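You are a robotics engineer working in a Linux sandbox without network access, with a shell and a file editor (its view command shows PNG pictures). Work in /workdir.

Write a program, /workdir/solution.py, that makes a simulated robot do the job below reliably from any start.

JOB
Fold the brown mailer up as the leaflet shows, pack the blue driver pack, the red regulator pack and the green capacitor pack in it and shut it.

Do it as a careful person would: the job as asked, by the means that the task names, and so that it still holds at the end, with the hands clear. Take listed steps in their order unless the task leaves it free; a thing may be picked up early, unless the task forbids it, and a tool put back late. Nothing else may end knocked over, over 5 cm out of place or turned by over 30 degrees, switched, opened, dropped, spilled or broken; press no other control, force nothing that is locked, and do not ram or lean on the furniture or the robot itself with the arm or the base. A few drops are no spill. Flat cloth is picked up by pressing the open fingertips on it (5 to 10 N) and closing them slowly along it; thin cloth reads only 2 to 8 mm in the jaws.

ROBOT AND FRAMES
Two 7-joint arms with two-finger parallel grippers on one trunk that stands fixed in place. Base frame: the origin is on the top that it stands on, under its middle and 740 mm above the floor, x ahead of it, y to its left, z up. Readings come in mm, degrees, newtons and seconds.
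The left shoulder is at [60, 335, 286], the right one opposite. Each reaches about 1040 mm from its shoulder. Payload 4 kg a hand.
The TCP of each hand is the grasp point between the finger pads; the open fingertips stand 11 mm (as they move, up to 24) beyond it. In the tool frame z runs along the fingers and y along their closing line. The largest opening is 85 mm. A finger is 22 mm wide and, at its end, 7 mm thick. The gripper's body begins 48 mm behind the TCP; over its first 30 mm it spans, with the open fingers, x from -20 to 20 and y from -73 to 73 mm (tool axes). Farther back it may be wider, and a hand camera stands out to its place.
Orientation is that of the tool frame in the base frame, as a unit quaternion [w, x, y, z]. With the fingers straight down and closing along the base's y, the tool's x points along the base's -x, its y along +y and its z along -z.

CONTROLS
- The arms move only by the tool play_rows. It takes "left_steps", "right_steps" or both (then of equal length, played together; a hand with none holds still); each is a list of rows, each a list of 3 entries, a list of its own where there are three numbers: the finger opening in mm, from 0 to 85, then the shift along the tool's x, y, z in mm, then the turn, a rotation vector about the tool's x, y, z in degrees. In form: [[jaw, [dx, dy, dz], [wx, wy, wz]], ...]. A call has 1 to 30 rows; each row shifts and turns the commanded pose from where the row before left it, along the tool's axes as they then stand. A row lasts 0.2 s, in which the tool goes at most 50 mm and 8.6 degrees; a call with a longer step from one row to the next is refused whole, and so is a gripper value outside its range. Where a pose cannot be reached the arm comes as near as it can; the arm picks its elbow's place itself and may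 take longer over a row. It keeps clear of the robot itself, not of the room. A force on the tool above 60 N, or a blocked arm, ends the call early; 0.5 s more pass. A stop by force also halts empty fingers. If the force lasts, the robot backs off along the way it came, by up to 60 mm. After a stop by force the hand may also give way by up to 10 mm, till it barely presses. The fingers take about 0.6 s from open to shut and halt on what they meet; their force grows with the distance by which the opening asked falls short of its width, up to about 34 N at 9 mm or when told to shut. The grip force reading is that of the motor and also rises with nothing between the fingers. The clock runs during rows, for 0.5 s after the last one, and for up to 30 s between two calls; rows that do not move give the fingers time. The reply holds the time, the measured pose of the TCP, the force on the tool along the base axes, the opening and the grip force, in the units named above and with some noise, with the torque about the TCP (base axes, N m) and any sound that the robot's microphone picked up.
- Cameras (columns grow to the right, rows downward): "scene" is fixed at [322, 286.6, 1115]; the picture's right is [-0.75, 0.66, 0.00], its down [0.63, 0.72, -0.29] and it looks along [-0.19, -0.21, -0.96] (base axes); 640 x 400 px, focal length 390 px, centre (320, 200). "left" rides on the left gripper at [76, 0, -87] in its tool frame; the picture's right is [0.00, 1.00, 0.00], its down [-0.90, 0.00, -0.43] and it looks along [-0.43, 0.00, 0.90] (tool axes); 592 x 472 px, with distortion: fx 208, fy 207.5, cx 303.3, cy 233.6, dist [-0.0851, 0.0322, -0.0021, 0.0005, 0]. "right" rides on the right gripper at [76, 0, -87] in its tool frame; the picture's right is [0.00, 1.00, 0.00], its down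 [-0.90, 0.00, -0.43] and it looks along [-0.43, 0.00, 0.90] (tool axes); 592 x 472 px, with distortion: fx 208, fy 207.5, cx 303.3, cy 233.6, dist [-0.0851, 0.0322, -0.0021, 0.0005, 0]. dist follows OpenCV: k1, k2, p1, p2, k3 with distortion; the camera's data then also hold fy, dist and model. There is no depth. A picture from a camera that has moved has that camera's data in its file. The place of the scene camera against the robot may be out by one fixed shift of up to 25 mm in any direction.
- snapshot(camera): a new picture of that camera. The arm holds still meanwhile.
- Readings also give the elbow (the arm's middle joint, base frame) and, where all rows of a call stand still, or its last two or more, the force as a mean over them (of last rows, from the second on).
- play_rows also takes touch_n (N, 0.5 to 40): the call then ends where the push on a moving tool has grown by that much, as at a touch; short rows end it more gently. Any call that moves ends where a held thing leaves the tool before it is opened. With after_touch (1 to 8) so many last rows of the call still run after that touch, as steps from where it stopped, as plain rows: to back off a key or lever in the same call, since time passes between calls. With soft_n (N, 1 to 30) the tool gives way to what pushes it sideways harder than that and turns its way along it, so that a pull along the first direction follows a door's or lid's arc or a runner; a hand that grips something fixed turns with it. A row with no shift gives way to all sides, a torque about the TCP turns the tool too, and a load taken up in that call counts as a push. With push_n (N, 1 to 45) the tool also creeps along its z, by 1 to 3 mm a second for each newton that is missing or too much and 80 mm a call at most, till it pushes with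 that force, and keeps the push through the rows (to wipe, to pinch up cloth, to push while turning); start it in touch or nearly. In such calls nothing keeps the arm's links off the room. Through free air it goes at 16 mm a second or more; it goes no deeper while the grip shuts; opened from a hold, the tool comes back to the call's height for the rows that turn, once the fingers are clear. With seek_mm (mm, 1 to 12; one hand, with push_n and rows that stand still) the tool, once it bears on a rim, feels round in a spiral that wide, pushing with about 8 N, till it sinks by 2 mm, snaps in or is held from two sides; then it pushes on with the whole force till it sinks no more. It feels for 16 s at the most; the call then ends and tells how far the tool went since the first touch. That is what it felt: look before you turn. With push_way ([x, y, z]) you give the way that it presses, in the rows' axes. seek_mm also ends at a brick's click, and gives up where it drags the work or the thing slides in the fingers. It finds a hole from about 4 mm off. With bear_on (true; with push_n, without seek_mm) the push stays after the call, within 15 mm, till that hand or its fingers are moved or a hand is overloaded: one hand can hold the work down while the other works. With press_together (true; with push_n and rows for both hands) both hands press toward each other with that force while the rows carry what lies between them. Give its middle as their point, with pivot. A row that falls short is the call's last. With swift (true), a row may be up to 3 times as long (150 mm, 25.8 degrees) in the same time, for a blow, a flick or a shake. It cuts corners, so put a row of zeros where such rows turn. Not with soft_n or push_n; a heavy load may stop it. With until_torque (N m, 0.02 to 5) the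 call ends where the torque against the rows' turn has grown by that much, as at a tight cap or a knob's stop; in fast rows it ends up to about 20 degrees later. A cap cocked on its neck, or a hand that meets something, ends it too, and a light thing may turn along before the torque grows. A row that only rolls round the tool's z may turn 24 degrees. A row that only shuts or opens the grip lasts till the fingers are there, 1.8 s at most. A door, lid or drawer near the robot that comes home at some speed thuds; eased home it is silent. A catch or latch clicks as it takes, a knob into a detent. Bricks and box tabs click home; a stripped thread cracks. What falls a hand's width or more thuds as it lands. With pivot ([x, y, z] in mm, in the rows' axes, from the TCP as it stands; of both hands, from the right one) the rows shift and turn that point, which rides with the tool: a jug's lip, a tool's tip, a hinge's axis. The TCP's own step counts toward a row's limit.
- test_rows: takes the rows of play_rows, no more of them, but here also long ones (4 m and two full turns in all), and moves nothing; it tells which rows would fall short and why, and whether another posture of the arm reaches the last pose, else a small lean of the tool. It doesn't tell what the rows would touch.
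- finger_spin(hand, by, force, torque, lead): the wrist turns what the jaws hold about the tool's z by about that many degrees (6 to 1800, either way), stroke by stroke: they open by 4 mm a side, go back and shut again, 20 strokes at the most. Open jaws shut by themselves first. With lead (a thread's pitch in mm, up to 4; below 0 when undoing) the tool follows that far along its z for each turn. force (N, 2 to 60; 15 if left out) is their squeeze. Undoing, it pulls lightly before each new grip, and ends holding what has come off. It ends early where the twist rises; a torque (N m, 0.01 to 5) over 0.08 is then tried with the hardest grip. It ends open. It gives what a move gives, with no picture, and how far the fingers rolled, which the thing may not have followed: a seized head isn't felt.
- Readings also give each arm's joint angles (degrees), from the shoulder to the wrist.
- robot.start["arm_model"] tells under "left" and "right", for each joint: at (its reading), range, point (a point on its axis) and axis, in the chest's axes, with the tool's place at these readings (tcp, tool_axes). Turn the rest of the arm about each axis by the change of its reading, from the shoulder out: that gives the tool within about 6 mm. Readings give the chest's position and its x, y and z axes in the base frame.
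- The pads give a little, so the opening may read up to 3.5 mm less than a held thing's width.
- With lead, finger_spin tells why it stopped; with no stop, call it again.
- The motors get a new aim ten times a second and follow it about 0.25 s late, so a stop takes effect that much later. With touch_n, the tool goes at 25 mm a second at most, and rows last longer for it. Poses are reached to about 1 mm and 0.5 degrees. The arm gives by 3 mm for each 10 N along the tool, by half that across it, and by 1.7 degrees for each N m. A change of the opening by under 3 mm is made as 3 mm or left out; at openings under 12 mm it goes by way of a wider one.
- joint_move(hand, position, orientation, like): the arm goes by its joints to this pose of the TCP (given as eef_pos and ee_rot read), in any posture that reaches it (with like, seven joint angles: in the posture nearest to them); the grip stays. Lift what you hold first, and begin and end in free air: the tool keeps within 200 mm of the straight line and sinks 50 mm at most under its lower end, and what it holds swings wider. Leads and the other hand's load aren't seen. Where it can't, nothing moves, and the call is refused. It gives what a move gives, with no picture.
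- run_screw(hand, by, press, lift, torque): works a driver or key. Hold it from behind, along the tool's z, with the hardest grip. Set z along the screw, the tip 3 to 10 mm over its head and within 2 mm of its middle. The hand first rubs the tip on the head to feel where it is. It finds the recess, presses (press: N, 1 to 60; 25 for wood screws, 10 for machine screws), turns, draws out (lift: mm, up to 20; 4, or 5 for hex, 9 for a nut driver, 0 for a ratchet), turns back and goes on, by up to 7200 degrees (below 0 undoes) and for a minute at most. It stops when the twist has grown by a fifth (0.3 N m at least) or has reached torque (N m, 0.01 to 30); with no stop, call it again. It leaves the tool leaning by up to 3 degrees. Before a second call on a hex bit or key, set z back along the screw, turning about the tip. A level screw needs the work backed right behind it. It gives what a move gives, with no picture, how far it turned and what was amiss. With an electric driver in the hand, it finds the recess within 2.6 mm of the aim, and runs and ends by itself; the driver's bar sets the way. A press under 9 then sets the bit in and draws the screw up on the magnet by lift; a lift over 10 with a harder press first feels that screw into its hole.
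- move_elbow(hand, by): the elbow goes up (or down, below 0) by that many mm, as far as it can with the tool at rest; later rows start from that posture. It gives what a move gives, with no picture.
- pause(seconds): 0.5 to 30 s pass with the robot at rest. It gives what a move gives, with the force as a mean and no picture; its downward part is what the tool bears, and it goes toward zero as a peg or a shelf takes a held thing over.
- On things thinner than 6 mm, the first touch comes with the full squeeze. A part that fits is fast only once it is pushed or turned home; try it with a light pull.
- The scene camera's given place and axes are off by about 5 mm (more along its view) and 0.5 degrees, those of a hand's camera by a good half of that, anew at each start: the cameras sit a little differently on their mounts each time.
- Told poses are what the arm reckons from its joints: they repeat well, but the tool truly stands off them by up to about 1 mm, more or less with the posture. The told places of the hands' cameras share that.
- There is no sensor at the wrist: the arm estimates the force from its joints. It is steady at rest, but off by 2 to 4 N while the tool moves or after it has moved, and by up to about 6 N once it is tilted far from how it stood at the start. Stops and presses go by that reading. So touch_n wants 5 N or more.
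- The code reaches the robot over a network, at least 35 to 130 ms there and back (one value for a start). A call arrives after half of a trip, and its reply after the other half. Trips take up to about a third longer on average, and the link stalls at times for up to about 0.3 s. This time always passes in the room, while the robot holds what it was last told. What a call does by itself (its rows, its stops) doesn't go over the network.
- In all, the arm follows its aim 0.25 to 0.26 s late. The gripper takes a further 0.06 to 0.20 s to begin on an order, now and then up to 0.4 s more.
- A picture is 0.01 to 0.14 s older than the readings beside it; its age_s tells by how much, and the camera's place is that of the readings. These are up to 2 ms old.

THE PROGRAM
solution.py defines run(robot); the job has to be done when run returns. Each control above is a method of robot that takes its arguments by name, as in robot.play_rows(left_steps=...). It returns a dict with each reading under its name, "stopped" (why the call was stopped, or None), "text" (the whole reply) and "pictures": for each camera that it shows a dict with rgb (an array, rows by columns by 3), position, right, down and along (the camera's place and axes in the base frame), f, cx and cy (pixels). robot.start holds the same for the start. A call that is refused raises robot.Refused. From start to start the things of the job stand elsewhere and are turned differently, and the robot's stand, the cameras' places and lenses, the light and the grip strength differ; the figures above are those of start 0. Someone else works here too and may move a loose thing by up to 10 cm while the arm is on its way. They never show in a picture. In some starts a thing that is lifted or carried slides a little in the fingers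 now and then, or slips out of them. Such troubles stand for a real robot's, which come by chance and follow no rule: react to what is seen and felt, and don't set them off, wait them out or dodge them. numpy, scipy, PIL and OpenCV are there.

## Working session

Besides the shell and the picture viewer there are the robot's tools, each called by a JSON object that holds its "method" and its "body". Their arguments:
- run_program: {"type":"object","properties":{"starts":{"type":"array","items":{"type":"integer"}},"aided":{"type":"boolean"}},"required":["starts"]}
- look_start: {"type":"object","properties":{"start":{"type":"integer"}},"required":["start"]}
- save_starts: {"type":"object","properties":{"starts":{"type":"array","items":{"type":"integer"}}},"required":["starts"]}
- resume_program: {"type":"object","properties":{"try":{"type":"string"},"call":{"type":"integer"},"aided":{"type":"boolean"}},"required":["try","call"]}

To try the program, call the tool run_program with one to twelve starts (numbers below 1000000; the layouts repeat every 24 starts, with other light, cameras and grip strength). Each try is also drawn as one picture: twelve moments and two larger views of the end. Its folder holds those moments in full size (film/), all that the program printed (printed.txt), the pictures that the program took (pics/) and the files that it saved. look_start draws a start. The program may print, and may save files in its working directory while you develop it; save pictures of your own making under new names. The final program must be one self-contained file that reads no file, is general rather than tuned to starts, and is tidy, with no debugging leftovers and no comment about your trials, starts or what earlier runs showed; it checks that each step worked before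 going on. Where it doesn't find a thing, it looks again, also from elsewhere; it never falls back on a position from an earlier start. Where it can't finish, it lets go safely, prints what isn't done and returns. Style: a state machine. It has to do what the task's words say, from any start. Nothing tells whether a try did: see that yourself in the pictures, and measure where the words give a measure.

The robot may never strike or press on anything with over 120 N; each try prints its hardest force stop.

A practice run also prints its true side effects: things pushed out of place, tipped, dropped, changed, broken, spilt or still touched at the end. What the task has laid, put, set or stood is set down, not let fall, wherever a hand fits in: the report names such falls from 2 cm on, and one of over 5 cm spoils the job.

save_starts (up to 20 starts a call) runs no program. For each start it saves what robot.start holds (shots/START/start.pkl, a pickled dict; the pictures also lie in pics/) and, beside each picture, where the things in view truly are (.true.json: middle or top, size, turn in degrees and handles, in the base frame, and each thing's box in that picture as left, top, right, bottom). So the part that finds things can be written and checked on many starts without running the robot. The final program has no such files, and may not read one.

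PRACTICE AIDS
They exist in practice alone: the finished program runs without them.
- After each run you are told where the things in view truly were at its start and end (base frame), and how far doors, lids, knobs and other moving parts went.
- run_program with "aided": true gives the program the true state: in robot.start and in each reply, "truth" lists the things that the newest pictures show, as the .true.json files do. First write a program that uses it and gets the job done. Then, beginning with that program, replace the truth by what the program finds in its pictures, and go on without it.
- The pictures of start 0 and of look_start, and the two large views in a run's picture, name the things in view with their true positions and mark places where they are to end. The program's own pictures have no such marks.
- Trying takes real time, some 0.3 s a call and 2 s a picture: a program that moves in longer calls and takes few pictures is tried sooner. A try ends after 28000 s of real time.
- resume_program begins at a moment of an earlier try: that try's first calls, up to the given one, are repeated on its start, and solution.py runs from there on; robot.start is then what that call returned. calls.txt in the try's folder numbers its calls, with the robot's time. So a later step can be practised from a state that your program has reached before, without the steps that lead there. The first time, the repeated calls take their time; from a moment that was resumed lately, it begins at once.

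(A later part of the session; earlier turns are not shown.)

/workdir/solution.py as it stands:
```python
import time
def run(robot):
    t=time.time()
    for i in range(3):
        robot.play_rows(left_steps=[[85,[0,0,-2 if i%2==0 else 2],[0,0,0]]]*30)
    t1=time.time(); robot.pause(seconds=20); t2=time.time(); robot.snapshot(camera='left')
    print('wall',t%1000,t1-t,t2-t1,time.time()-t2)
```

```bash
cd /workdir && ls && ls dev && wc -l dev/*.py
```

```text
dev
pics
runs
shots
solution.py
start0
tmp
__pycache__
a_geom.py
b_kin.py
build.py
c_model.py
clear.py
d_bot.py
f_ops.py
lib0.py
maps.py
maps2.py
vis0.py
x.py
  125 dev/a_geom.py
  112 dev/b_kin.py
    5 dev/build.py
   57 dev/c_model.py
   50 dev/clear.py
   70 dev/d_bot.py
   62 dev/f_ops.py
   78 dev/lib0.py
   17 dev/maps.py
   29 dev/maps2.py
   15 dev/vis0.py
  117 dev/x.py
  737 total
```

```bash
cd /workdir && cat dev/a_geom.py dev/b_kin.py dev/c_model.py
```

```text
import cv2
import numpy as np
from scipy.spatial.transform import Rotation

HANDS = ("left", "right")
OTHER = {"left": "right", "right": "left"}
SIDE = {"left": 1, "right": -1}
EX, EY, EZ = np.eye(3)


# ---------------------------------------------------------------- geometry

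def vec(*values):
    return np.array(values, float)


def unit(v):
    return np.asarray(v, float) / np.linalg.norm(v)


def turn(axis, degrees):
    return Rotation.from_rotvec(unit(axis) * np.radians(degrees)).as_matrix()


def cos(degrees):
    return np.cos(np.radians(degrees))


def sin(degrees):
    return np.sin(np.radians(degrees))


def wrap(degrees):
    return (degrees + 180.0) % 360.0 - 180.0


def upright(camera_side):
    """Tool orientation with the fingers straight down and the camera on the given side."""
    x = unit([camera_side[0], camera_side[1], 0.0])
    return np.column_stack([x, np.cross(-EZ, x), -EZ])


def lean(toward, degrees):
    """Rotation that tips the wrist of an upright hand toward a level direction."""
    return turn(np.cross(EZ, toward), degrees)


class Place:
    """A frame lying on the table: origin and turn about the vertical."""

    def __init__(self, x, y, yaw):
        self.x, self.y, self.yaw = float(x), float(y), float(yaw)
        self.origin = vec(x, y, 0)
        self.axes = turn(EZ, yaw)

    def to_base(self, points):
        return np.asarray(points, float) @ self.axes.T + self.origin

    def from_base(self, points):
        return (np.asarray(points, float) - self.origin) @ self.axes

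    def poses(self, path):
        return [Pose(self.to_base(p.at), self.axes @ p.axes, p.jaw, p.rows) for p in path]

    def __repr__(self):
        return f"({self.x:.1f}, {self.y:.1f}, {self.yaw:.1f} deg)"


class Pose:
    """A waypoint of a hand: TCP, tool axes, opening, and the least number of rows to get there."""

    def __init__(self, at, axes, jaw, rows=1):
        self.at, self.axes, self.jaw, self.rows = np.asarray(at, float), axes, float(jaw), rows

    def moved(self, shift=(0, 0, 0), jaw=None, rows=1):
        return Pose(self.at + np.asarray(shift, float), self.axes, self.jaw if jaw is None else jaw, rows)

    def back(self, distance, jaw=None, rows=1):
        return self.moved(-distance * self.axes[:, 2], jaw, rows)


FINGER_HALF_WIDTH = 11.0
FINGER_THICKNESS = 7.5


def tip_reach(jaw):
    """How far the fingertips stand beyond the TCP at this opening."""
    return np.sqrt(57.15 ** 2 - (jaw / 2 - 5.3) ** 2) - 32.9


def tip_corners(axes, jaw, finger=None):
    """Corners of the fingertips' ends from the TCP; `finger` is a direction that picks one of the two."""
    sides = (-1, 1) if finger is None else (np.sign(axes[:, 1] @ finger),)
    corners = [(sx * FINGER_HALF_WIDTH, sy * (jaw / 2 + t), tip_reach(jaw))
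               for sx in (-1, 1) for sy in sides for t in (0, FINGER_THICKNESS)]
    return np.array(corners) @ axes.T


def tip_at(point, axes, jaw=0.0, toward=(), finger=None, rows=1):
    """The pose that puts the middle of the fingertip at `point`, or, along each of the
    mutually square directions in `toward`, its foremost corner."""
    corners = tip_corners(axes, jaw, finger)
    offset = corners.mean(0)
    for direction in toward:
        offset = offset + direction * ((corners @ direction).max() - offset @ direction)
    return Pose(np.asarray(point, float) - offset, axes, jaw, rows)


def between(a, b, share):
    spin = Rotation.from_matrix(a.axes.T @ b.axes).as_rotvec()
    return Pose(a.at + share * (b.at - a.at), a.axes @ Rotation.from_rotvec(share * spin).as_matrix(),
                a.jaw + share * (b.jaw - a.jaw))


def spread(start, path, step, swing):
    """The path cut into steps of at most `step` mm and `swing` degrees."""
    poses = []
    for goal in path:
        angle = np.degrees(Rotation.from_matrix(start.axes.T @ goal.axes).magnitude())
        count = int(max(goal.rows, np.ceil(np.linalg.norm(goal.at - start.at) / step), np.ceil(angle / swing)))
        for i in range(1, count + 1):
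            poses.append(between(start, goal, i / count).moved(jaw=goal.jaw))
        start = goal
    return poses


# ---------------------------------------------------------------- arm model

SWIVELS = vec(-30, -15, 0, 15, 30)
HAND_BALLS = [(0, 0, -250, 48), (0, 0, -200, 48), (0, 0, -155, 46), (-12, 0, -105, 46), (65, 0, -160, 42),
              (72, 0, -105, 34), (0, 40, -65, 30), (0, -40, -65, 30), (0, 0, -30, 28), (0, 0, 8, 15)]
ARM_BALLS = vec(*[55] * 4, *[50] * 4, *[ball[3] for ball in HAND_BALLS])


class Arm:
    """Shoulder-elbow-wrist model of one arm, for choosing among ways to do a step."""

    def __init__(self, hand, start):
        model = start["arm_model"][hand]
        points = np.array(model["point"]) + np.array(start["chest position"])
        tcp = np.array(model["tcp"]) + np.array(start["chest position"])
        self.hand = hand
        self.shoulder = vec(points[0][0], points[0][1], points[1][2])
        self.upper = np.linalg.norm(points[3] - points[1])
        self.fore = np.linalg.norm(points[5] - points[3])
        self.tool = np.linalg.norm(tcp - points[5])
        self.low, self.high = np.array(model["range"], float).T
        mirror = -np.sign(model["axis"][0][2])
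        self.signs = np.array([mirror, 1, mirror, 1, mirror, 1, mirror])
        self.roll_zero = 0.0
        tool_axes = np.array(model["tool_axes"]).T
        joints, _, _ = self.solve(tcp[None], tool_axes[None], np.array([self.swivel(points[3], points[5])]))
        self.roll_zero = 90.0 * np.round((model["at"][6] - joints[0, 0, 6]) * mirror / 90.0)

    def elbow_axes(self, wrist):
        along = wrist - self.shoulder
        reach = np.linalg.norm(along, axis=-1, keepdims=True)
        along = along / reach
        up = EZ - along * along[..., 2:]
        up = up / np.linalg.norm(up, axis=-1, keepdims=True)
        return reach, along, up, np.cross(up, along)

    def swivel(self, elbow, wrist):
        _, _, up, left = self.elbow_axes(wrist)
        return np.degrees(np.arctan2((elbow - self.shoulder) @ left, (elbow - self.shoulder) @ up))

    def solve(self, at, axes, swivels):
        """Joint readings, elbows and wrists for n poses and k elbow swivels (arrays of n by k)."""
        wrist = at - self.tool * axes[:, :, 2]
        reach, along, up, left = (a[:, None] for a in self.elbow_axes(wrist))
        share = np.clip((self.upper ** 2 + reach ** 2 - self.fore ** 2) / (2 * self.upper * reach), -1, 1)
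        out = cos(swivels)[None, :, None] * up + sin(swivels)[None, :, None] * left
        upper = share * along + np.sqrt(1 - share ** 2) * out
        elbow = self.shoulder + self.upper * upper
        wrist = np.broadcast_to(wrist[:, None], elbow.shape)
        fore = wrist - elbow
        stretch = np.linalg.norm(fore, axis=-1) - self.fore
        fore = fore / np.linalg.norm(fore, axis=-1, keepdims=True)
        x, y, z = (np.broadcast_to(e, elbow.shape) for e in (EX, EY, EZ))
        angles = []
        for link in (upper, fore, np.broadcast_to(axes[:, None, :, 2], elbow.shape)):
            roll = np.arctan2((link * y).sum(-1), (link * x).sum(-1))[..., None]
            pitch = np.arccos(np.clip((link * z).sum(-1), -1, 1))[..., None]
            x, y = np.cos(roll) * x + np.sin(roll) * y, np.cos(roll) * y - np.sin(roll) * x
            x, z = np.cos(pitch) * x - np.sin(pitch) * z, link
            angles += [roll, pitch]
        tool_x = axes[:, None, :, 0]
        angles.append(np.arctan2((tool_x * y).sum(-1), (tool_x * x).sum(-1))[..., None])
        joints = np.degrees(np.concatenate(angles, -1))
        joints[..., 0] *= -1
        joints[..., 6] += self.roll_zero
        joints = wrap(joints) * self.signs
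        joints[..., 3] -= np.maximum(stretch, 0)
        return joints, elbow, wrist


    def follow(self, at, axes):
        """For m paths of n poses each: the least slack to the joints' limits (degrees) with the best
        elbow swivel, and the joint angles, elbows and wrists along the way."""
        m, n = at.shape[:2]
        joints, elbow, wrist = (a.reshape(m, n, len(SWIVELS), -1)
                                for a in self.solve(at.reshape(-1, 3), axes.reshape(-1, 3, 3), SWIVELS))
        roll = np.unwrap(joints[..., 4], period=180, axis=1)
        roll -= 180 * np.sign(roll[:, :1]) * (np.abs(roll[:, :1]) > 125)
        flips = np.round((roll - joints[..., 4]) / 180)
        joints[..., 4] = roll
        joints[..., 5] *= 1 - 2 * (flips % 2)
        joints[..., 6] = np.unwrap(wrap(joints[..., 6] + 180 * flips), period=360, axis=1)
        slack = np.minimum(joints - self.low, self.high - joints)
        slack[..., 3] = np.minimum(2 * (self.high[3] - joints[..., 3]), joints[..., 3] - 10)
        slack[..., 4] = np.minimum(slack[..., 4], 75 - np.abs(np.diff(roll, axis=1, prepend=roll[:, :1])))
        slack = slack.min((1, 3)) - 0.25 * np.abs(SWIVELS)
        pick = np.arange(m), slice(None), np.argmax(np.minimum(slack, 25 - 0.1 * np.abs(SWIVELS)), axis=1)
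        return slack[pick[0], pick[2]], joints[pick], elbow[pick], wrist[pick]

    def posture(self, path):
        """The joint angles to begin a path with, and the least slack that they leave along it."""
        at, axes = sampled(path)
        slack, joints, _, _ = self.follow(at[None], axes[None])
        return joints[0, 0], slack[0]

    def balls(self, at, axes, elbow, wrist):
        """Centres of the balls (radii in ARM_BALLS) that cover the arm and its hand."""
        upper = [self.shoulder + share * (elbow - self.shoulder) for share in (0.4, 0.6, 0.8, 1.0)]
        fore = [elbow + share * (wrist - elbow) for share in (0.25, 0.5, 0.75, 1.0)]
        return np.stack(upper + fore + [at + axes @ vec(*ball[:3]) for ball in HAND_BALLS], -2)


def sampled(path):
    poses = path[:1] + spread(path[0], [p.moved() for p in path[1:]], 80.0, 20.0)
    return np.array([p.at for p in poses]), np.array([p.axes for p in poses])


def gap(centres, radii, other_centres, other_radii):
    """Least distance between two sets of balls, over the last two axes of each."""
    apart = np.linalg.norm(centres[..., :, None, :] - other_centres[..., None, :, :], axis=-1)
    return (apart - radii[:, None] - other_radii).min((-1, -2))


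# ---------------------------------------------------------------- the mailer
# Its frame: origin under the middle of the bottom, x along the length, y toward the lid.

CARD = 3.0
HALF_LENGTH, HALF_WIDTH, WALL = 98.0, 59.0, 67.0
EAR_CREASE, WING_CREASE = 95.0, 87.0
WALL_TOP, INNER_WALL, SIDE_END = 7.0, 65.0, 237.0
LID, FLAP = 115.0, 62.0


def mirrored(half):
    return half + [(-x, y) for x, y in reversed(half)]


def mailer_panels():
    """name: (parent, point on the crease, way from the crease into the panel, flat outline)"""
    panels = {
        "bottom": (None, (0, 0), (0, 1), mirrored([(98, -59), (98, 59)])),
        "front": ("bottom", (0, -59), (0, -1),
                  mirrored([(4, -116.5), (9, -121), (10, -126), (95, -126), (95, -59)])),
        "back": ("bottom", (0, 59), (0, 1), mirrored([(95, 59), (95, 126)])),
        "lid": ("back", (0, 126), (0, 1), mirrored([(87, 126), (87, 241)])),
        "flap": ("lid", (0, 241), (0, 1), mirrored([(83, 241), (83, 280), (80, 292), (72, 300), (60, 303)])),
    }
    for s in (1, -1):
        for name, parent, crease, outline in (
                ("front ear", "front", 95, [(95, -61), (150, -61), (150, -111), (128, -123), (95, -123)]),
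                ("back ear", "back", 95, [(95, 61), (150, 61), (150, 111), (128, 123), (95, 123)]),
                ("outer", "bottom", 98, [(98, -59), (165, -59), (165, 59), (98, 59)]),
                ("top", ("outer", s), 165, [(165, -57), (172, -57), (172, 57), (165, 57)]),
                ("inner", ("top", s), 172, [(172, -56), (237, -54), (237, 54), (172, 56)]),
                ("wing", "lid", 87, [(87, 130), (115, 143), (137, 162), (146, 180), (146, 215),
                                     (135, 228), (87, 238)])):
            panels[name, s] = (parent, (s * crease, 0), (s, 0), [(s * x, y) for x, y in outline])
    return panels


PANELS = mailer_panels()


def panel_frames(angles):
    """For each panel the turn and shift that take it from the flat blank to where it stands."""
    frames = {"bottom": (np.eye(3), np.zeros(3))}
    for name, (parent, point, way, _) in PANELS.items():
        if parent is not None:
            fold = cv2.Rodrigues(np.radians(angles.get(name, 0.0)) * vec(way[1], -way[0], 0))[0]
            pivot = vec(*point, CARD / 2)
            axes, shift = frames[parent]
            frames[name] = (axes @ fold, axes @ (pivot - fold @ pivot) + shift)
    return frames


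def on_panel(angles, name, x, y, z=CARD / 2):
    axes, shift = panel_frames(angles)[name]
    return axes @ vec(x, y, z) + shift
```

```bash
cd /workdir && cat dev/d_bot.py dev/f_ops.py dev/build.py dev/clear.py
```

```text
# ---------------------------------------------------------------- moving the hands

class Trouble(Exception):
    """A step went otherwise than planned."""


class Hands:
    """Both arms: keeps the readings and the pose that each hand was last sent to."""

    def __init__(self, robot):
        self.robot = robot
        self.reading = dict(robot.start)
        self.aim = {hand: self.pose(hand) for hand in HANDS}

    def pose(self, hand):
        w, x, y, z = self.reading[hand + "_ee_rot"]
        return Pose(self.reading[hand + "_eef_pos"], Rotation.from_quat([x, y, z, w]).as_matrix(),
                    np.clip(self.width(hand), 0, 85))

    def width(self, hand):
        return self.reading[hand + "_grip_width"]

    def force(self, hand):
        return np.array(self.reading[hand + "_wrist_force"], float)

    def note(self, reply):
        self.reading.update(reply)
        return reply

    def wait(self, seconds):
        self.note(self.robot.pause(seconds=seconds))

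    def look(self, camera):
        return self.note(self.robot.snapshot(camera=camera))["pictures"][camera]

    def resync(self, hand):
        self.aim[hand] = self.pose(hand).moved(jaw=self.aim[hand].jaw)

    def rows(self, hand, poses):
        rows, last = [], self.aim[hand]
        for pose in poses:
            spin = Rotation.from_matrix(last.axes.T @ pose.axes).as_rotvec()
            rows.append([pose.jaw, (last.axes.T @ (pose.at - last.at)).tolist(), np.degrees(spin).tolist()])
            last = pose
        return rows

    def play(self, paths, step=45.0, swing=8.0, **options):
        """Moves the hands along their paths together; returns why that was stopped, or None."""
        poses = {hand: spread(self.aim[hand], path, step, swing) for hand, path in paths.items()}
        count = max(len(p) for p in poses.values())
        poses = {hand: p + p[-1:] * (count - len(p)) for hand, p in poses.items()}
        for first in range(0, count, 30):
            part = {hand: p[first:first + 30] for hand, p in poses.items()}
            steps = {hand + "_steps": self.rows(hand, p) for hand, p in part.items()}
            stopped = self.note(self.robot.play_rows(**steps, **options))["stopped"]
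            for hand, p in part.items():
                self.aim[hand] = p[-1]
                if stopped:
                    self.resync(hand)
            if stopped:
                return stopped
        return None

    def joint_move(self, hand, pose, like=None):
        x, y, z, w = Rotation.from_matrix(pose.axes).as_quat().tolist()
        options = {} if like is None else {"like": [float(a) for a in like]}
        self.note(self.robot.joint_move(hand=hand, position=pose.at.tolist(), orientation=[w, x, y, z], **options))
        self.resync(hand)


# ---------------------------------------------------------------- hand paths, in the mailer's frame

def corner_at(point, axes, corner, jaw=0.0, rows=1):
    """The pose that puts a point of the fingertips (x and y in the tool's frame) at `point`."""
    return Pose(np.asarray(point, float) - axes @ vec(*corner, tip_reach(jaw)), axes, jaw, rows)


class Crease:
    """A crease lying on the table, with the fingertip poses for raising the panel beyond it."""

    def __init__(self, point, out):
        self.point, self.out = vec(*point, 0), vec(*out, 0)

    def tip(self, far, high, tilt, rows=1):
        """Shut fingers leaning outward, their leading edge so far out from the crease and so high."""
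        axes = lean(self.out, tilt) @ upright(self.out)
        return corner_at(self.point + far * self.out + high * EZ, axes, (-FINGER_HALF_WIDTH, 0), rows=rows)

    def behind(self, radius, angle, tilt, rows=1):
        """The leading edge on the outer face of the panel when that stands at `angle`."""
        return self.tip(radius * cos(angle) + CARD / 2 * sin(angle),
                        CARD / 2 + radius * sin(angle) - CARD / 2 * cos(angle), tilt, rows)

    def catch_edge(self, length, floor=-0.5):
        """Comes down beside the panel's free edge and presses against it."""
        return [self.tip(length + 10, 40, 0), self.tip(length + 10, 8, 0),
                self.tip(length + 10, floor, 0, 2), self.tip(length - 4, floor, 0, 3)]

    def lift_edge(self, length, height, tilt):
        """Lifts the caught edge by friction, then leans back so that it rides up the fingers."""
        far = [np.sqrt(length ** 2 - z ** 2) - 4 for z in (height / 2, height)]
        return [self.tip(far[0], height / 2, 0, 2), self.tip(far[1], height, 0, 2),
                self.tip(far[1] - 2, height + 2, tilt)]


def press_path(point, axes, jaw=0.0, depth=6.0):
    """Comes down on the flat card and bears on it."""
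    return [tip_at(vec(*point, z), axes, jaw, toward=(-EZ,), rows=rows)
            for z, rows in ((60, 1), (10, 1), (CARD - depth, 3))]


def pushing(angles, name, x, y, axes, top=None, rows=1):
    """Shut fingers against the outer face of a panel, the middle of their tips level with the panel's
    point (x, y). `top` is the y of a free edge that the fingers cross."""
    frame, shift = panel_frames(angles)[name]
    corners = tip_corners(axes, 0.0) @ frame
    middle = corners.mean(0)
    corners = corners - middle
    if top is not None:
        shaft = -axes[:, 2] @ frame
        corners = np.vstack([corners, corners + np.outer((top - y - corners[:, 1]) / shaft[1], shaft)])
    return Pose(frame @ (vec(x, y, -corners[:, 2].max()) - middle) + shift, axes, 0.0, rows)


def ear_sweep(angles, wall, side, axes, steps):
    """Fingertip poses that swing an ear round its crease, through (angle, height on the ear) steps."""
    way = 1 if wall == "back" else -1
    name = (wall + " ear", side)
    return [pushing({**angles, name: angle}, name, side * (EAR_CREASE + 38), way * (HALF_WIDTH + high), axes,
                    top=way * (HALF_WIDTH + 62)) for angle, high in steps]
import glob,sys,types
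def source(): return ''.join(open(f).read() for f in sorted(glob.glob('/workdir/dev/[a-z]_*.py')))
def load():
    m=types.ModuleType('S'); open('/tmp/S_built.py','w').write(source()); exec(compile(source(),'/tmp/S_built.py','exec'),m.__dict__); return m
if __name__=='__main__': open('/workdir/solution.py','w').write(source())
# offline clearance checks (dev only)
import numpy as np, cv2
def hand_boxes(jaw, tip_reach):
    r=tip_reach(jaw); j=jaw/2
    B=[('finger',(-11,11),(j,j+7.5),(r-37.5,r)),('finger',(-11,11),(-j-7.5,-j),(r-37.5,r))]
    wide=65+13*jaw/85; hw=65-35*jaw/85
    for h0 in np.arange(37.5-r,92,6):
        w=min(wide,j+14+(wide-j-14)*(h0+3-(37.5-r))/max(8,hw-(37.5-r)))
        x=13.5 if h0<25 else 19.5
        lo=0 if h0>=45 else max(0,j*(1-(h0-(37.5-r))/60))
        B+=[('link',(-x,x),(lo,w),(-h0-6,-h0)),('link',(-x,x),(-w,-lo),(-h0-6,-h0))]
    B+=[('body',(-37,37),(-40,40),(-150,-92)),('wrist',(-44,44),(-44,44),(-340,-150)),('box',(-56,-37),(-21,21),(-125,-80)),
        ('camera',(37,103),(-25,25),(-125,-85)),('module',(37,92),(-45,45),(-192,-125))]
    return B
def sdf(B,P):
    lo=np.array([[b[1][0],b[2][0],b[3][0]] for b in B]); hi=np.array([[b[1][1],b[2][1],b[3][1]] for b in B])
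    q=np.maximum(lo[None]-P[:,None],P[:,None]-hi[None])
    return np.linalg.norm(np.maximum(q,0),axis=2)+np.minimum(q.max(2),0)
_pts={}
def panel_points(S):
    if not _pts:
        for n,(_,_,_,o) in S.PANELS.items():
            o=np.array(o,np.float32); lo,hi=o.min(0),o.max(0)
            g=[(x,y) for x in np.arange(lo[0],hi[0],5) for y in np.arange(lo[1],hi[1],5) if cv2.pointPolygonTest(o,(float(x),float(y)),False)>0]
            for a,b in zip(o,np.roll(o,-1,0)):
                g+=list(np.linspace(a,b,int(np.linalg.norm(a-b)/3)+2))
            _pts[n]=np.c_[np.array(g),np.full(len(g),1.5)]
    return _pts
def corners(B):
    return np.array([(x,y,z) for b in B for x in b[1] for y in b[2] for z in b[3]]),[b[0] for b in B for _ in range(8)]
def check(S,pose,angles,limit=6,skip=('finger',)):
    B=[b for b in hand_boxes(pose.jaw,S.tip_reach)]
    F=S.panel_frames(angles); out=[]
    for n,P in panel_points(S).items():
        Q=(P@F[n][0].T+F[n][1]-pose.at)@pose.axes
        Q=Q[(np.abs(Q[:,1])<110)&(Q[:,2]<50)&(np.abs(Q[:,0])<130)]
        if not len(Q): continue
        d=sdf(B,Q).min(0)-1.5
        best={}
        for b,v in zip(B,d): best[b[0]]=min(best.get(b[0],99),v)
        out+=['%s/%s %.0f'%(k,n if isinstance(n,str) else n[0]+'%+d'%n[1],v) for k,v in best.items() if v<limit]
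    C,names=corners(B); z=(C@pose.axes.T+pose.at)[:,2]
    for k in set(names):
        v=min(zz for zz,nn in zip(z,names) if nn==k)
        if v<limit and k not in skip: out.append('%s/TABLE %.0f'%(k,v))
    return out
def hands_gap(S,a,b):
    A=hand_boxes(a.jaw,S.tip_reach); B=hand_boxes(b.jaw,S.tip_reach)
    P=np.array([(x,y,z) for q in A for x in np.linspace(*q[1],4) for y in np.linspace(*q[2],4) for z in np.linspace(*q[3],int((q[3][1]-q[3][0])/15)+2)])
    return sdf(B,(P@a.axes.T+a.at-b.at)@b.axes).min()
```

```bash
cd /workdir && cat dev/x.py
```

```text
# experiment helpers (dev only)
import sys; sys.path.insert(0,'/workdir/dev')
import build; S=build.load(); globals().update({k:v for k,v in S.__dict__.items() if not k.startswith('__')})
np.set_printoptions(precision=0,suppress=True,linewidth=200)
LOG=None
def log(*a):
    global LOG
    if LOG is None: LOG=open('log.txt','w')
    print(*a,file=LOG); LOG.flush()
TN={'front wall':'front','back wall':'back','lid':'lid','tuck flap':'flap'}
for w,s in(('left',-1),('right',1)):
    for a,b in(('front ear','front ear'),('back ear','back ear'),('outer wall','outer'),('wall top','top'),('inner wall','inner'),('lid wing','wing')): TN[w+' '+a]=(b,s)
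def short(k): return {'front':'F','back':'B','lid':'L','flap':'T'}[k] if isinstance(k,str) else ''.join(w[0] for w in k[0].split())+'+-'[k[1]<0]
class XH(Hands):
    def __init__(s,robot):
        s.truth={}; s.fresh=set(); super().__init__(robot); s.note(robot.start); s.frame=Place(0,0,0)
    def note(s,rep):
        s.fresh=set()
        for t in rep.get('truth',[]) or []:
            if isinstance(t,dict): s.truth[t['name']]=t; s.fresh.add(t['name'])
        txt=rep.get('text','')
        for l in txt.split('\n'):
            if any(w in l for w in('sound','heard','short','click')): log('   >>',l[:200])
        if rep.get('stopped'): log('   stopped:',rep['stopped'][:150])
        return super().note(rep)
    def box(s):
        t=s.truth['brown mailer']; return Place(t['centre'][0],t['centre'][1],t['yaw'])
    def angles(s,fresh=False):
        return {v:s.truth['brown mailer '+k]['now'] for k,v in TN.items() if 'brown mailer '+k in (s.fresh if fresh else s.truth)}
    def st(s,tag):
        m=s.truth['brown mailer']; f=s.frame
        hs=' '.join('%s%s F%s g%.0f e%.0f'%(h[0].upper(),f.from_base(s.pose(h).at),s.force(h)@f.axes,s.width(h),np.linalg.norm(s.pose(h).at-s.aim[h].at)) for h in HANDS)
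        import re; hs=re.sub(r'\s+',' ',hs.replace('.','')).replace('[ ','[')
        log('%5.1f %-7s'%(s.reading['t'],tag),hs,'|%s%d,%d,%d y%d t%d|'%('' if 'brown mailer' in s.fresh else '?',*m['centre'],m['yaw'],m['tilt']),' '.join('%s%d'%(short(k),v) for k,v in s.angles(True).items() if abs(v)>0.6))
    def joints(s): log('    joints',*[np.array(s.reading[h+'_joint angles']) for h in HANDS])
def prep(robot):
    b=XH(robot); b.arms={h:Arm(h,ARM0 if 'arm_model' not in robot.start else robot.start) for h in HANDS}; return b
import pickle; ARM0=pickle.load(open('/workdir/shots/17/start.pkl','rb'))
def enter(b,hand,path,hover=120):
    first=path[0].moved((0,0,hover))
    q,slack=b.arms[hand].posture([first]+path)
    log('    enter',hand,q,'slack %.0f'%slack)
    b.joint_move(hand,first,q); b.play({hand:[first]})
def lift(b,hand,z=260,jaw=None):
    a=b.aim[hand]; b.play({hand:[a.moved((0,0,max(0,z-a.at[2])),jaw=jaw)]})
def park(b,hand):
    lift(b,hand)
    p=Pose(vec(430,400*SIDE[hand],300),upright(EX),b.aim[hand].jaw); q,_=b.arms[hand].posture([p]); b.joint_move(hand,p,q)
def blend(A,B,n):
    return [Place(A.x+(B.x-A.x)*t,A.y+(B.y-A.y)*t,A.yaw+(B.yaw-A.yaw)*t) for t in np.linspace(0,1,n+1)[1:]]
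def pinch_front(x=0,cam=1,tilt=0,z=14):
    R=lean(EX,tilt)@upright(EX*cam)
    p=corner_at((x,-59,z),R,(0,0),0)
    return [p.back(75,jaw=45).moved((0,-6,0)),p.moved((0,-3,0),jaw=45),p.moved(jaw=45),p.moved(jaw=0,rows=4)]
def drag(b,hand,A,B,g):
    b.play({hand:[P.poses([g])[0] for P in blend(A,B,12)]},step=25,swing=7)
def rate(arms,places,hand,path):
    at,axes=sampled(path); R=np.array([p.axes for p in places]); o=np.array([p.origin for p in places])
    at=np.einsum('mij,nj->mni',R,at)+o[:,None]; axes=np.einsum('mij,njk->mnik',R,axes)
    s,q,e,w=arms[hand].follow(at,axes); return s,arms[hand].balls(at,axes,e,w)
def do_ear(b,B,hand,wall,side,ang,first=False):
    out=EX*side
    if wall=='back':
        steps=((0,36,40,5),(30,32,40,8),(60,28,38,10),(90,22,35,12),(120,20,30,14),(140,20,27,15),(157,20,25,15))
    else:
        steps=((0,38,15,5),(30,38,15,3),(60,38,15,0),(90,38,15,0),(120,38,15,0),(140,38,15,0),(155,38,15,0))
    path=[ear_sweep(ang,wall,side,lean(out,o)@lean(-EY,f)@upright(out),((e,h),))[0] for e,h,o,f in steps]
    p0=path[0].moved((0,14 if wall=='back' else -14,0))
    pre=[p0.back(70),p0]
    if first: enter(b,hand,B.poses(pre+path),hover=60)
    else: b.play({hand:B.poses([pre[0].moved((0,0,50))])})
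    b.play({hand:B.poses(pre)}); b.st(wall+' in')
    for k in(0,3,5): b.play({hand:B.poses(path[k:{0:3,3:5,5:7}[k]])},step=20); b.st('e%d'%k)
    b.wait(4); b.st('held')
    b.play({hand:B.poses(path[5:2:-1]+[path[3].moved(15*out),path[3].moved(15*out).back(70)])}); b.st('out')
def tilted(p,side,deg):
    R=turn(EY,-side*deg); c=vec(-side*98,0,0)
    return Pose(c+R@(p.at-c),R@p.axes,p.jaw)
def roll_pose(side,X,z,tilt,jaw,y=-8,back=True,rows=1):
    """inner finger's tip corner (back or pad side) at X,z"""
    R=lean(EX*side,tilt)@upright(-EY); sy=-np.sign(R[:,1]@EX*side)
    return corner_at((side*X,y,z),R,(0,sy*(jaw/2+(7.5 if back else 0))),jaw,rows)
def outer_tip(p,side):
    sy=np.sign(p.axes[:,1]@EX*side); return p.at+p.axes@vec(0,sy*p.jaw/2,tip_reach(p.jaw))
def side_paths(s):
    enter_=[roll_pose(s,265,60,40,0),roll_pose(s,262,10,40,0),roll_pose(s,222,10,40,0)]
    up=[roll_pose(s,98+r*cos(a),1.5+r*sin(a),t,j) for a,r,t,j in((12,122,40,0),(25,120,40,0),(40,119,40,0),(55,118,38,30),(70,117,34,60),(85,116,30,60),(100,114,28,60))]
    over=[roll_pose(s,93-r*sin(a),68+r*cos(a),t,j) for a,r,t,j in((40,50,28,60),(60,50,28,60),(80,50,25,58),(100,50,20,52))]
    down=[roll_pose(s,X,z,t,j,back=False) for X,z,t,j in((54,45,14,48),(58,33,8,44),(68,26,3,33),(80,24,0,20),(89.5,22,0,10))]
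    return enter_,up,over,down
def about(p,axis,c,deg):
    R=turn(axis,deg); c=vec(*c); return Pose(c+R@(p.at-c),R@p.axes,p.jaw)
def pinch_ear(side,Bnow,fwd=20,out=0):
    """pinch the back ear at this end and stand the wall up"""
    R=lean(EX*side,out)@lean(-EY,fwd)@upright(-EY)
    g=corner_at((side*95,28,30),R,(0,0),0)
    at=lambda B: about(g,EX,(0,59,1.5),B-90)
    p=at(Bnow)
    return [p.back(70,jaw=40),p.moved(jaw=40),p.moved(jaw=0,rows=4)],[at(a) for a in np.linspace(Bnow,92,5)[1:]]
def let_go(b,hand,jaw=40,d=80):
    a=b.aim[hand]; b.play({hand:[a.moved(jaw=jaw,rows=3),a.back(d,jaw=jaw)]})
def do_side(b,B,holder,worker,s,g,looks=(6,10,13),press=0):
    E,U,O,D=side_paths(s)
    lift(b,worker,200)
    enter(b,worker,B.poses(E+U+O+D),hover=80)
    b.play({holder:B.poses([tilted(g,s,8)])},step=5,swing=2); b.st('tilt')
    b.play({worker:B.poses(E)},step=20); b.st('under')
    b.play({holder:B.poses([g.moved((0,0,-1-press))])},step=5,swing=2); b.st('down')
    b.play({worker:B.poses(U[:-1])},step=15); b.st('up')
    for i,p in enumerate(U[-1:]+O+D,6):
        b.play({worker:B.poses([p])},step=12); b.st('r%d'%i)
        if i in looks: b.look(holder)
    b.play({worker:B.poses([D[-1].moved(jaw=0,rows=4)])}); b.st('pinch'); b.look(holder)
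def t_hold(side,depth=5,th=12):
    R=lean(-EY,th)@upright(EX*side); sy=-np.sign(R[:,1]@EY)
    P=lambda Y,z,rows=1: corner_at((side*91,Y,z),R,(0,sy*42.5),85,rows)
    return [P(-82,110),P(-82,54),P(-60.5,52,3),P(-60.5,47-depth,3)]
```

View /workdir/start0/pics/000_scene.png

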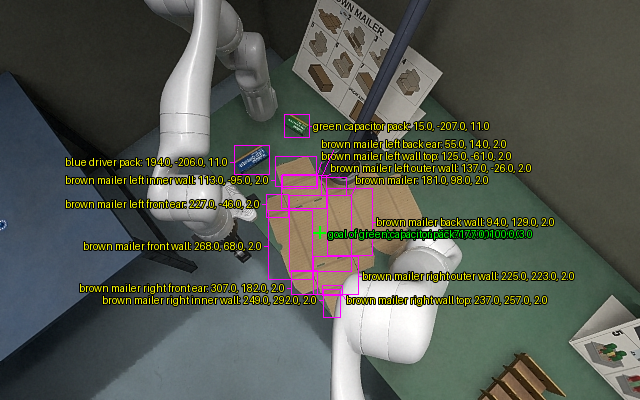

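```bash
cd /workdir && ls runs | tail -15 && cat solution.py && cat dev/maps2.py dev/vis0.py && ls tmp && ls runs/030* && cat runs/030*/log.txt | cut -c1-220
```

```text
022_start17
023_start17
024_start17
025_start17
026_start17
027_start17
028_start17
029_start17
030_start17
031_start17
032_start17
033_start17
033_start41
033_start65
033_start89
import time
def run(robot):
    t=time.time()
    for i in range(3):
        robot.play_rows(left_steps=[[85,[0,0,-2 if i%2==0 else 2],[0,0,0]]]*30)
    t1=time.time(); robot.pause(seconds=20); t2=time.time(); robot.snapshot(camera='left')
    print('wall',t%1000,t1-t,t2-t1,time.time()-t2)
import sys,json,glob; sys.path.insert(0,'dev')
from vis0 import *; from lib0 import *
tiles=[]
OUT=[(95,-126),(150,-123),(150,-61),(237,-54),(237,54),(150,61),(150,123),(87,128),(146,180),(146,215),(87,236),(83,303)]
OUT=np.array(OUT+[(-x,y) for x,y in OUT[::-1]],float)
for i in range(24):
    d=pickle.load(open(f'shots/{i}/start.pkl','rb'))
    T={}
    for f in glob.glob(f'shots/{i}/pics/*.true.json'):
        for t in json.load(open(f))['things']: T[t['name']]=t
    s=0.24
    M=Rz(-90)
    im=ortho(d['pictures']['scene'],V(0,0,0),M,-750,750,-250,650,s,0).copy()
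    im=np.clip(im*(90/np.median(im[im.sum(2)>0])),0,255).astype('uint8')
    px=lambda x,y:(int((750-y)*s),int((650-x)*s))
    for x in (300,400): cv2.line(im,px(x,750),px(x,-750),(255,255,0) if x==400 else (255,0,255),1)
    for c,r in(((0,0),45),((60,330),48),((60,-330),48)): cv2.circle(im,px(*c),int(r*s),(255,0,0),1)
    line=str(i)
    for n,col in(('brown mailer',(255,255,255)),('blue driver pack',(80,160,255)),('red regulator pack',(255,60,60)),('green capacitor pack',(0,255,0))):
        if n not in T: line+=' %s missing'%n[:4]; continue
        t=T[n]; line+=' %s(%d,%d,%d)'%(n[:2],t['centre'][0],t['centre'][1],t['yaw'])
        P=OUT if n[1]=='r' and n[0]=='b' else np.array([(-1,-1),(1,-1),(1,1),(-1,1)])*np.array(t['size'][:2])/2
        P=P@Rz(t['yaw'])[:2,:2].T+t['centre'][:2]
        cv2.polylines(im,[np.array([px(*p) for p in P])],True,col,1)
    print(line)
    cv2.putText(im,str(i),(5,18),0,0.6,(255,255,255),2)
    tiles.append(im)
m=np.vstack([np.hstack(tiles[4*r:4*r+4]) for r in range(6)])
cv2.imwrite('tmp/a.png',m[:,:,::-1]); print(m.shape)
import numpy as np, cv2
def project(p,P):
    P=np.asarray(P,float); d=P-p['position']
    z=d@p['along']; x=d@p['right']/z; y=d@p['down']/z
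    if 'dist' in p:
        k1,k2,p1,p2,k3=p['dist']; r2=x*x+y*y; f=1+k1*r2+k2*r2**2+k3*r2**3
        x,y=x*f+2*p1*x*y+p2*(r2+2*x*x), y*f+p1*(r2+2*y*y)+2*p2*x*y
    u=p['cx']+p['f']*x; v=p['cy']+p.get('fy',p['f'])*y
    bad=z<5
    return np.stack([np.where(bad,-1e3,u),np.where(bad,-1e3,v)],-1)
def ortho(p,o,M,x0,x1,y0,y1,s=2,z=3):
    xs=np.arange(x0,x1,1/s); ys=np.arange(y1,y0,-1/s)
    X,Y=np.meshgrid(xs,ys); P=o+np.stack([X,Y,0*X+z],-1)@M.T
    uv=project(p,P).astype(np.float32)
    return cv2.remap(p['rgb'],uv[...,0],uv[...,1],cv2.INTER_CUBIC)
a.png
b.png
leaf.png
m0.png
m1.png
m2.png
m3.png
t.py
calls.txt
film
film.png
log.txt
pics
printed.txt
solution.py
357.1 go      L[95 -20 61] F[5 -3 24] g86 e0 R[-84 -9 79] F[-1 -0 6] g60 e0 |254,-99,2 y151 t0| F92 B91 o-88 t-59 i-29 w--1 fe+74 be+85
358.3 r10     L[95 -21 61] F[4 -5 25] g86 e1 R[-83 -8 68] F[-0 -0 4] g52 e1 |254,-99,2 y151 t0| F91 B91 o-89 t-61 i-52 w--1 fe+74 be+86
359.3 ease    L[95 -21 62] F[2 1 16] g86 e4 R[-83 -7 67] F[-0 0 2] g51 e1 |254,-99,2 y151 t0| F91 B91 o-89 t-61 i-50 w--1 fe+74 be+86
360.3 ease    L[95 -23 62] F[2 -1 9] g86 e7 R[-83 -7 66] F[1 0 1] g51 e1 |254,-99,2 y151 t0| F88 B91 o-89 t-61 i-50 w--1 fe+74 be+85
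361.4 ease    L[95 -24 62] F[3 -1 7] g85 e8 R[-83 -7 66] F[1 1 1] g52 e1 |254,-99,2 y151 t0| F87 B91 o-89 t-61 i-50 w--1 fe+74 be+85
362.4 ease    L[96 -23 62] F[3 -1 5] g85 e8 R[-83 -7 66] F[1 1 1] g51 e1 |254,-99,2 y151 t0| F87 B91 o-89 t-61 i-50 w--1 fe+74 be+85
363.4 ease    L[96 -23 63] F[2 -1 5] g85 e9 R[-83 -7 66] F[1 1 1] g51 e1 |254,-99,2 y151 t0| F87 B91 o-89 t-61 i-50 w--1 fe+74 be+84
364.7 r11     L[96 -24 63] F[2 -1 5] g85 e9 R[-83 -8 59] F[0 0 2] g48 e1 |254,-99,2 y151 t0| F87 B91 o-89 t-72 i-53 w--1 fe+74 be+84
366.0 r12     L[96 -23 63] F[3 -1 4] g85 e9 R[-83 -8 51] F[1 1 2] g45 e1 |254,-99,2 y151 t0| F86 B91 o-87 t-77 i-61 w--1 fe+74 be+84
367.3 r13     L[97 -24 62] F[3 -0 2] g85 e10 R[-86 -8 47] F[0 1 2] g33 e1 |255,-100,2 y151 t0| F84 B91 o-88 t-78 i-73 w--1 fe+74 be+83
368.6 r14     L[96 -24 62] F[3 -0 2] g85 e10 R[-90 -8 47] F[1 0 0] g20 e1 |254,-100,2 y151 t0| F83 B85 o-89 t-83 i-83 w--1 fe+74 be+82
370.0 r15     L[97 -24 62] F[3 -1 2] g85 e10 R[-95 -8 47] F[2 0 5] g10 e1 |254,-100,2 y151 t0| F83 B84 o-89 t-69 i-109 w--1 fe+74 be+82
371.6 pinch   L[97 -24 62] F[3 -1 3] g85 e10 R[-95 -8 47] F[2 1 4] g9 e1 |254,-100,2 y151 t0| F83 B84 o-90 t-69 i-110 w--1 fe+74 be+82
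374.0 off     L[97 -24 62] F[3 -0 2] g85 e10 R[-95 -7 126] F[0 -0 1] g40 e1 |254,-101,2 y151 t0| F83 o-89 t-69 i-109 w--1 fe+74 be+81
375.1 end     L[96 -22 140] F[1 -0 1] g85 e10 R[-95 -8 125] F[0 -0 1] g40 e1 |254,-101,2 y152 t0| F83 L-12 fe-89 o-89 t-69 i-109 w--1 fe+74 be+81
```

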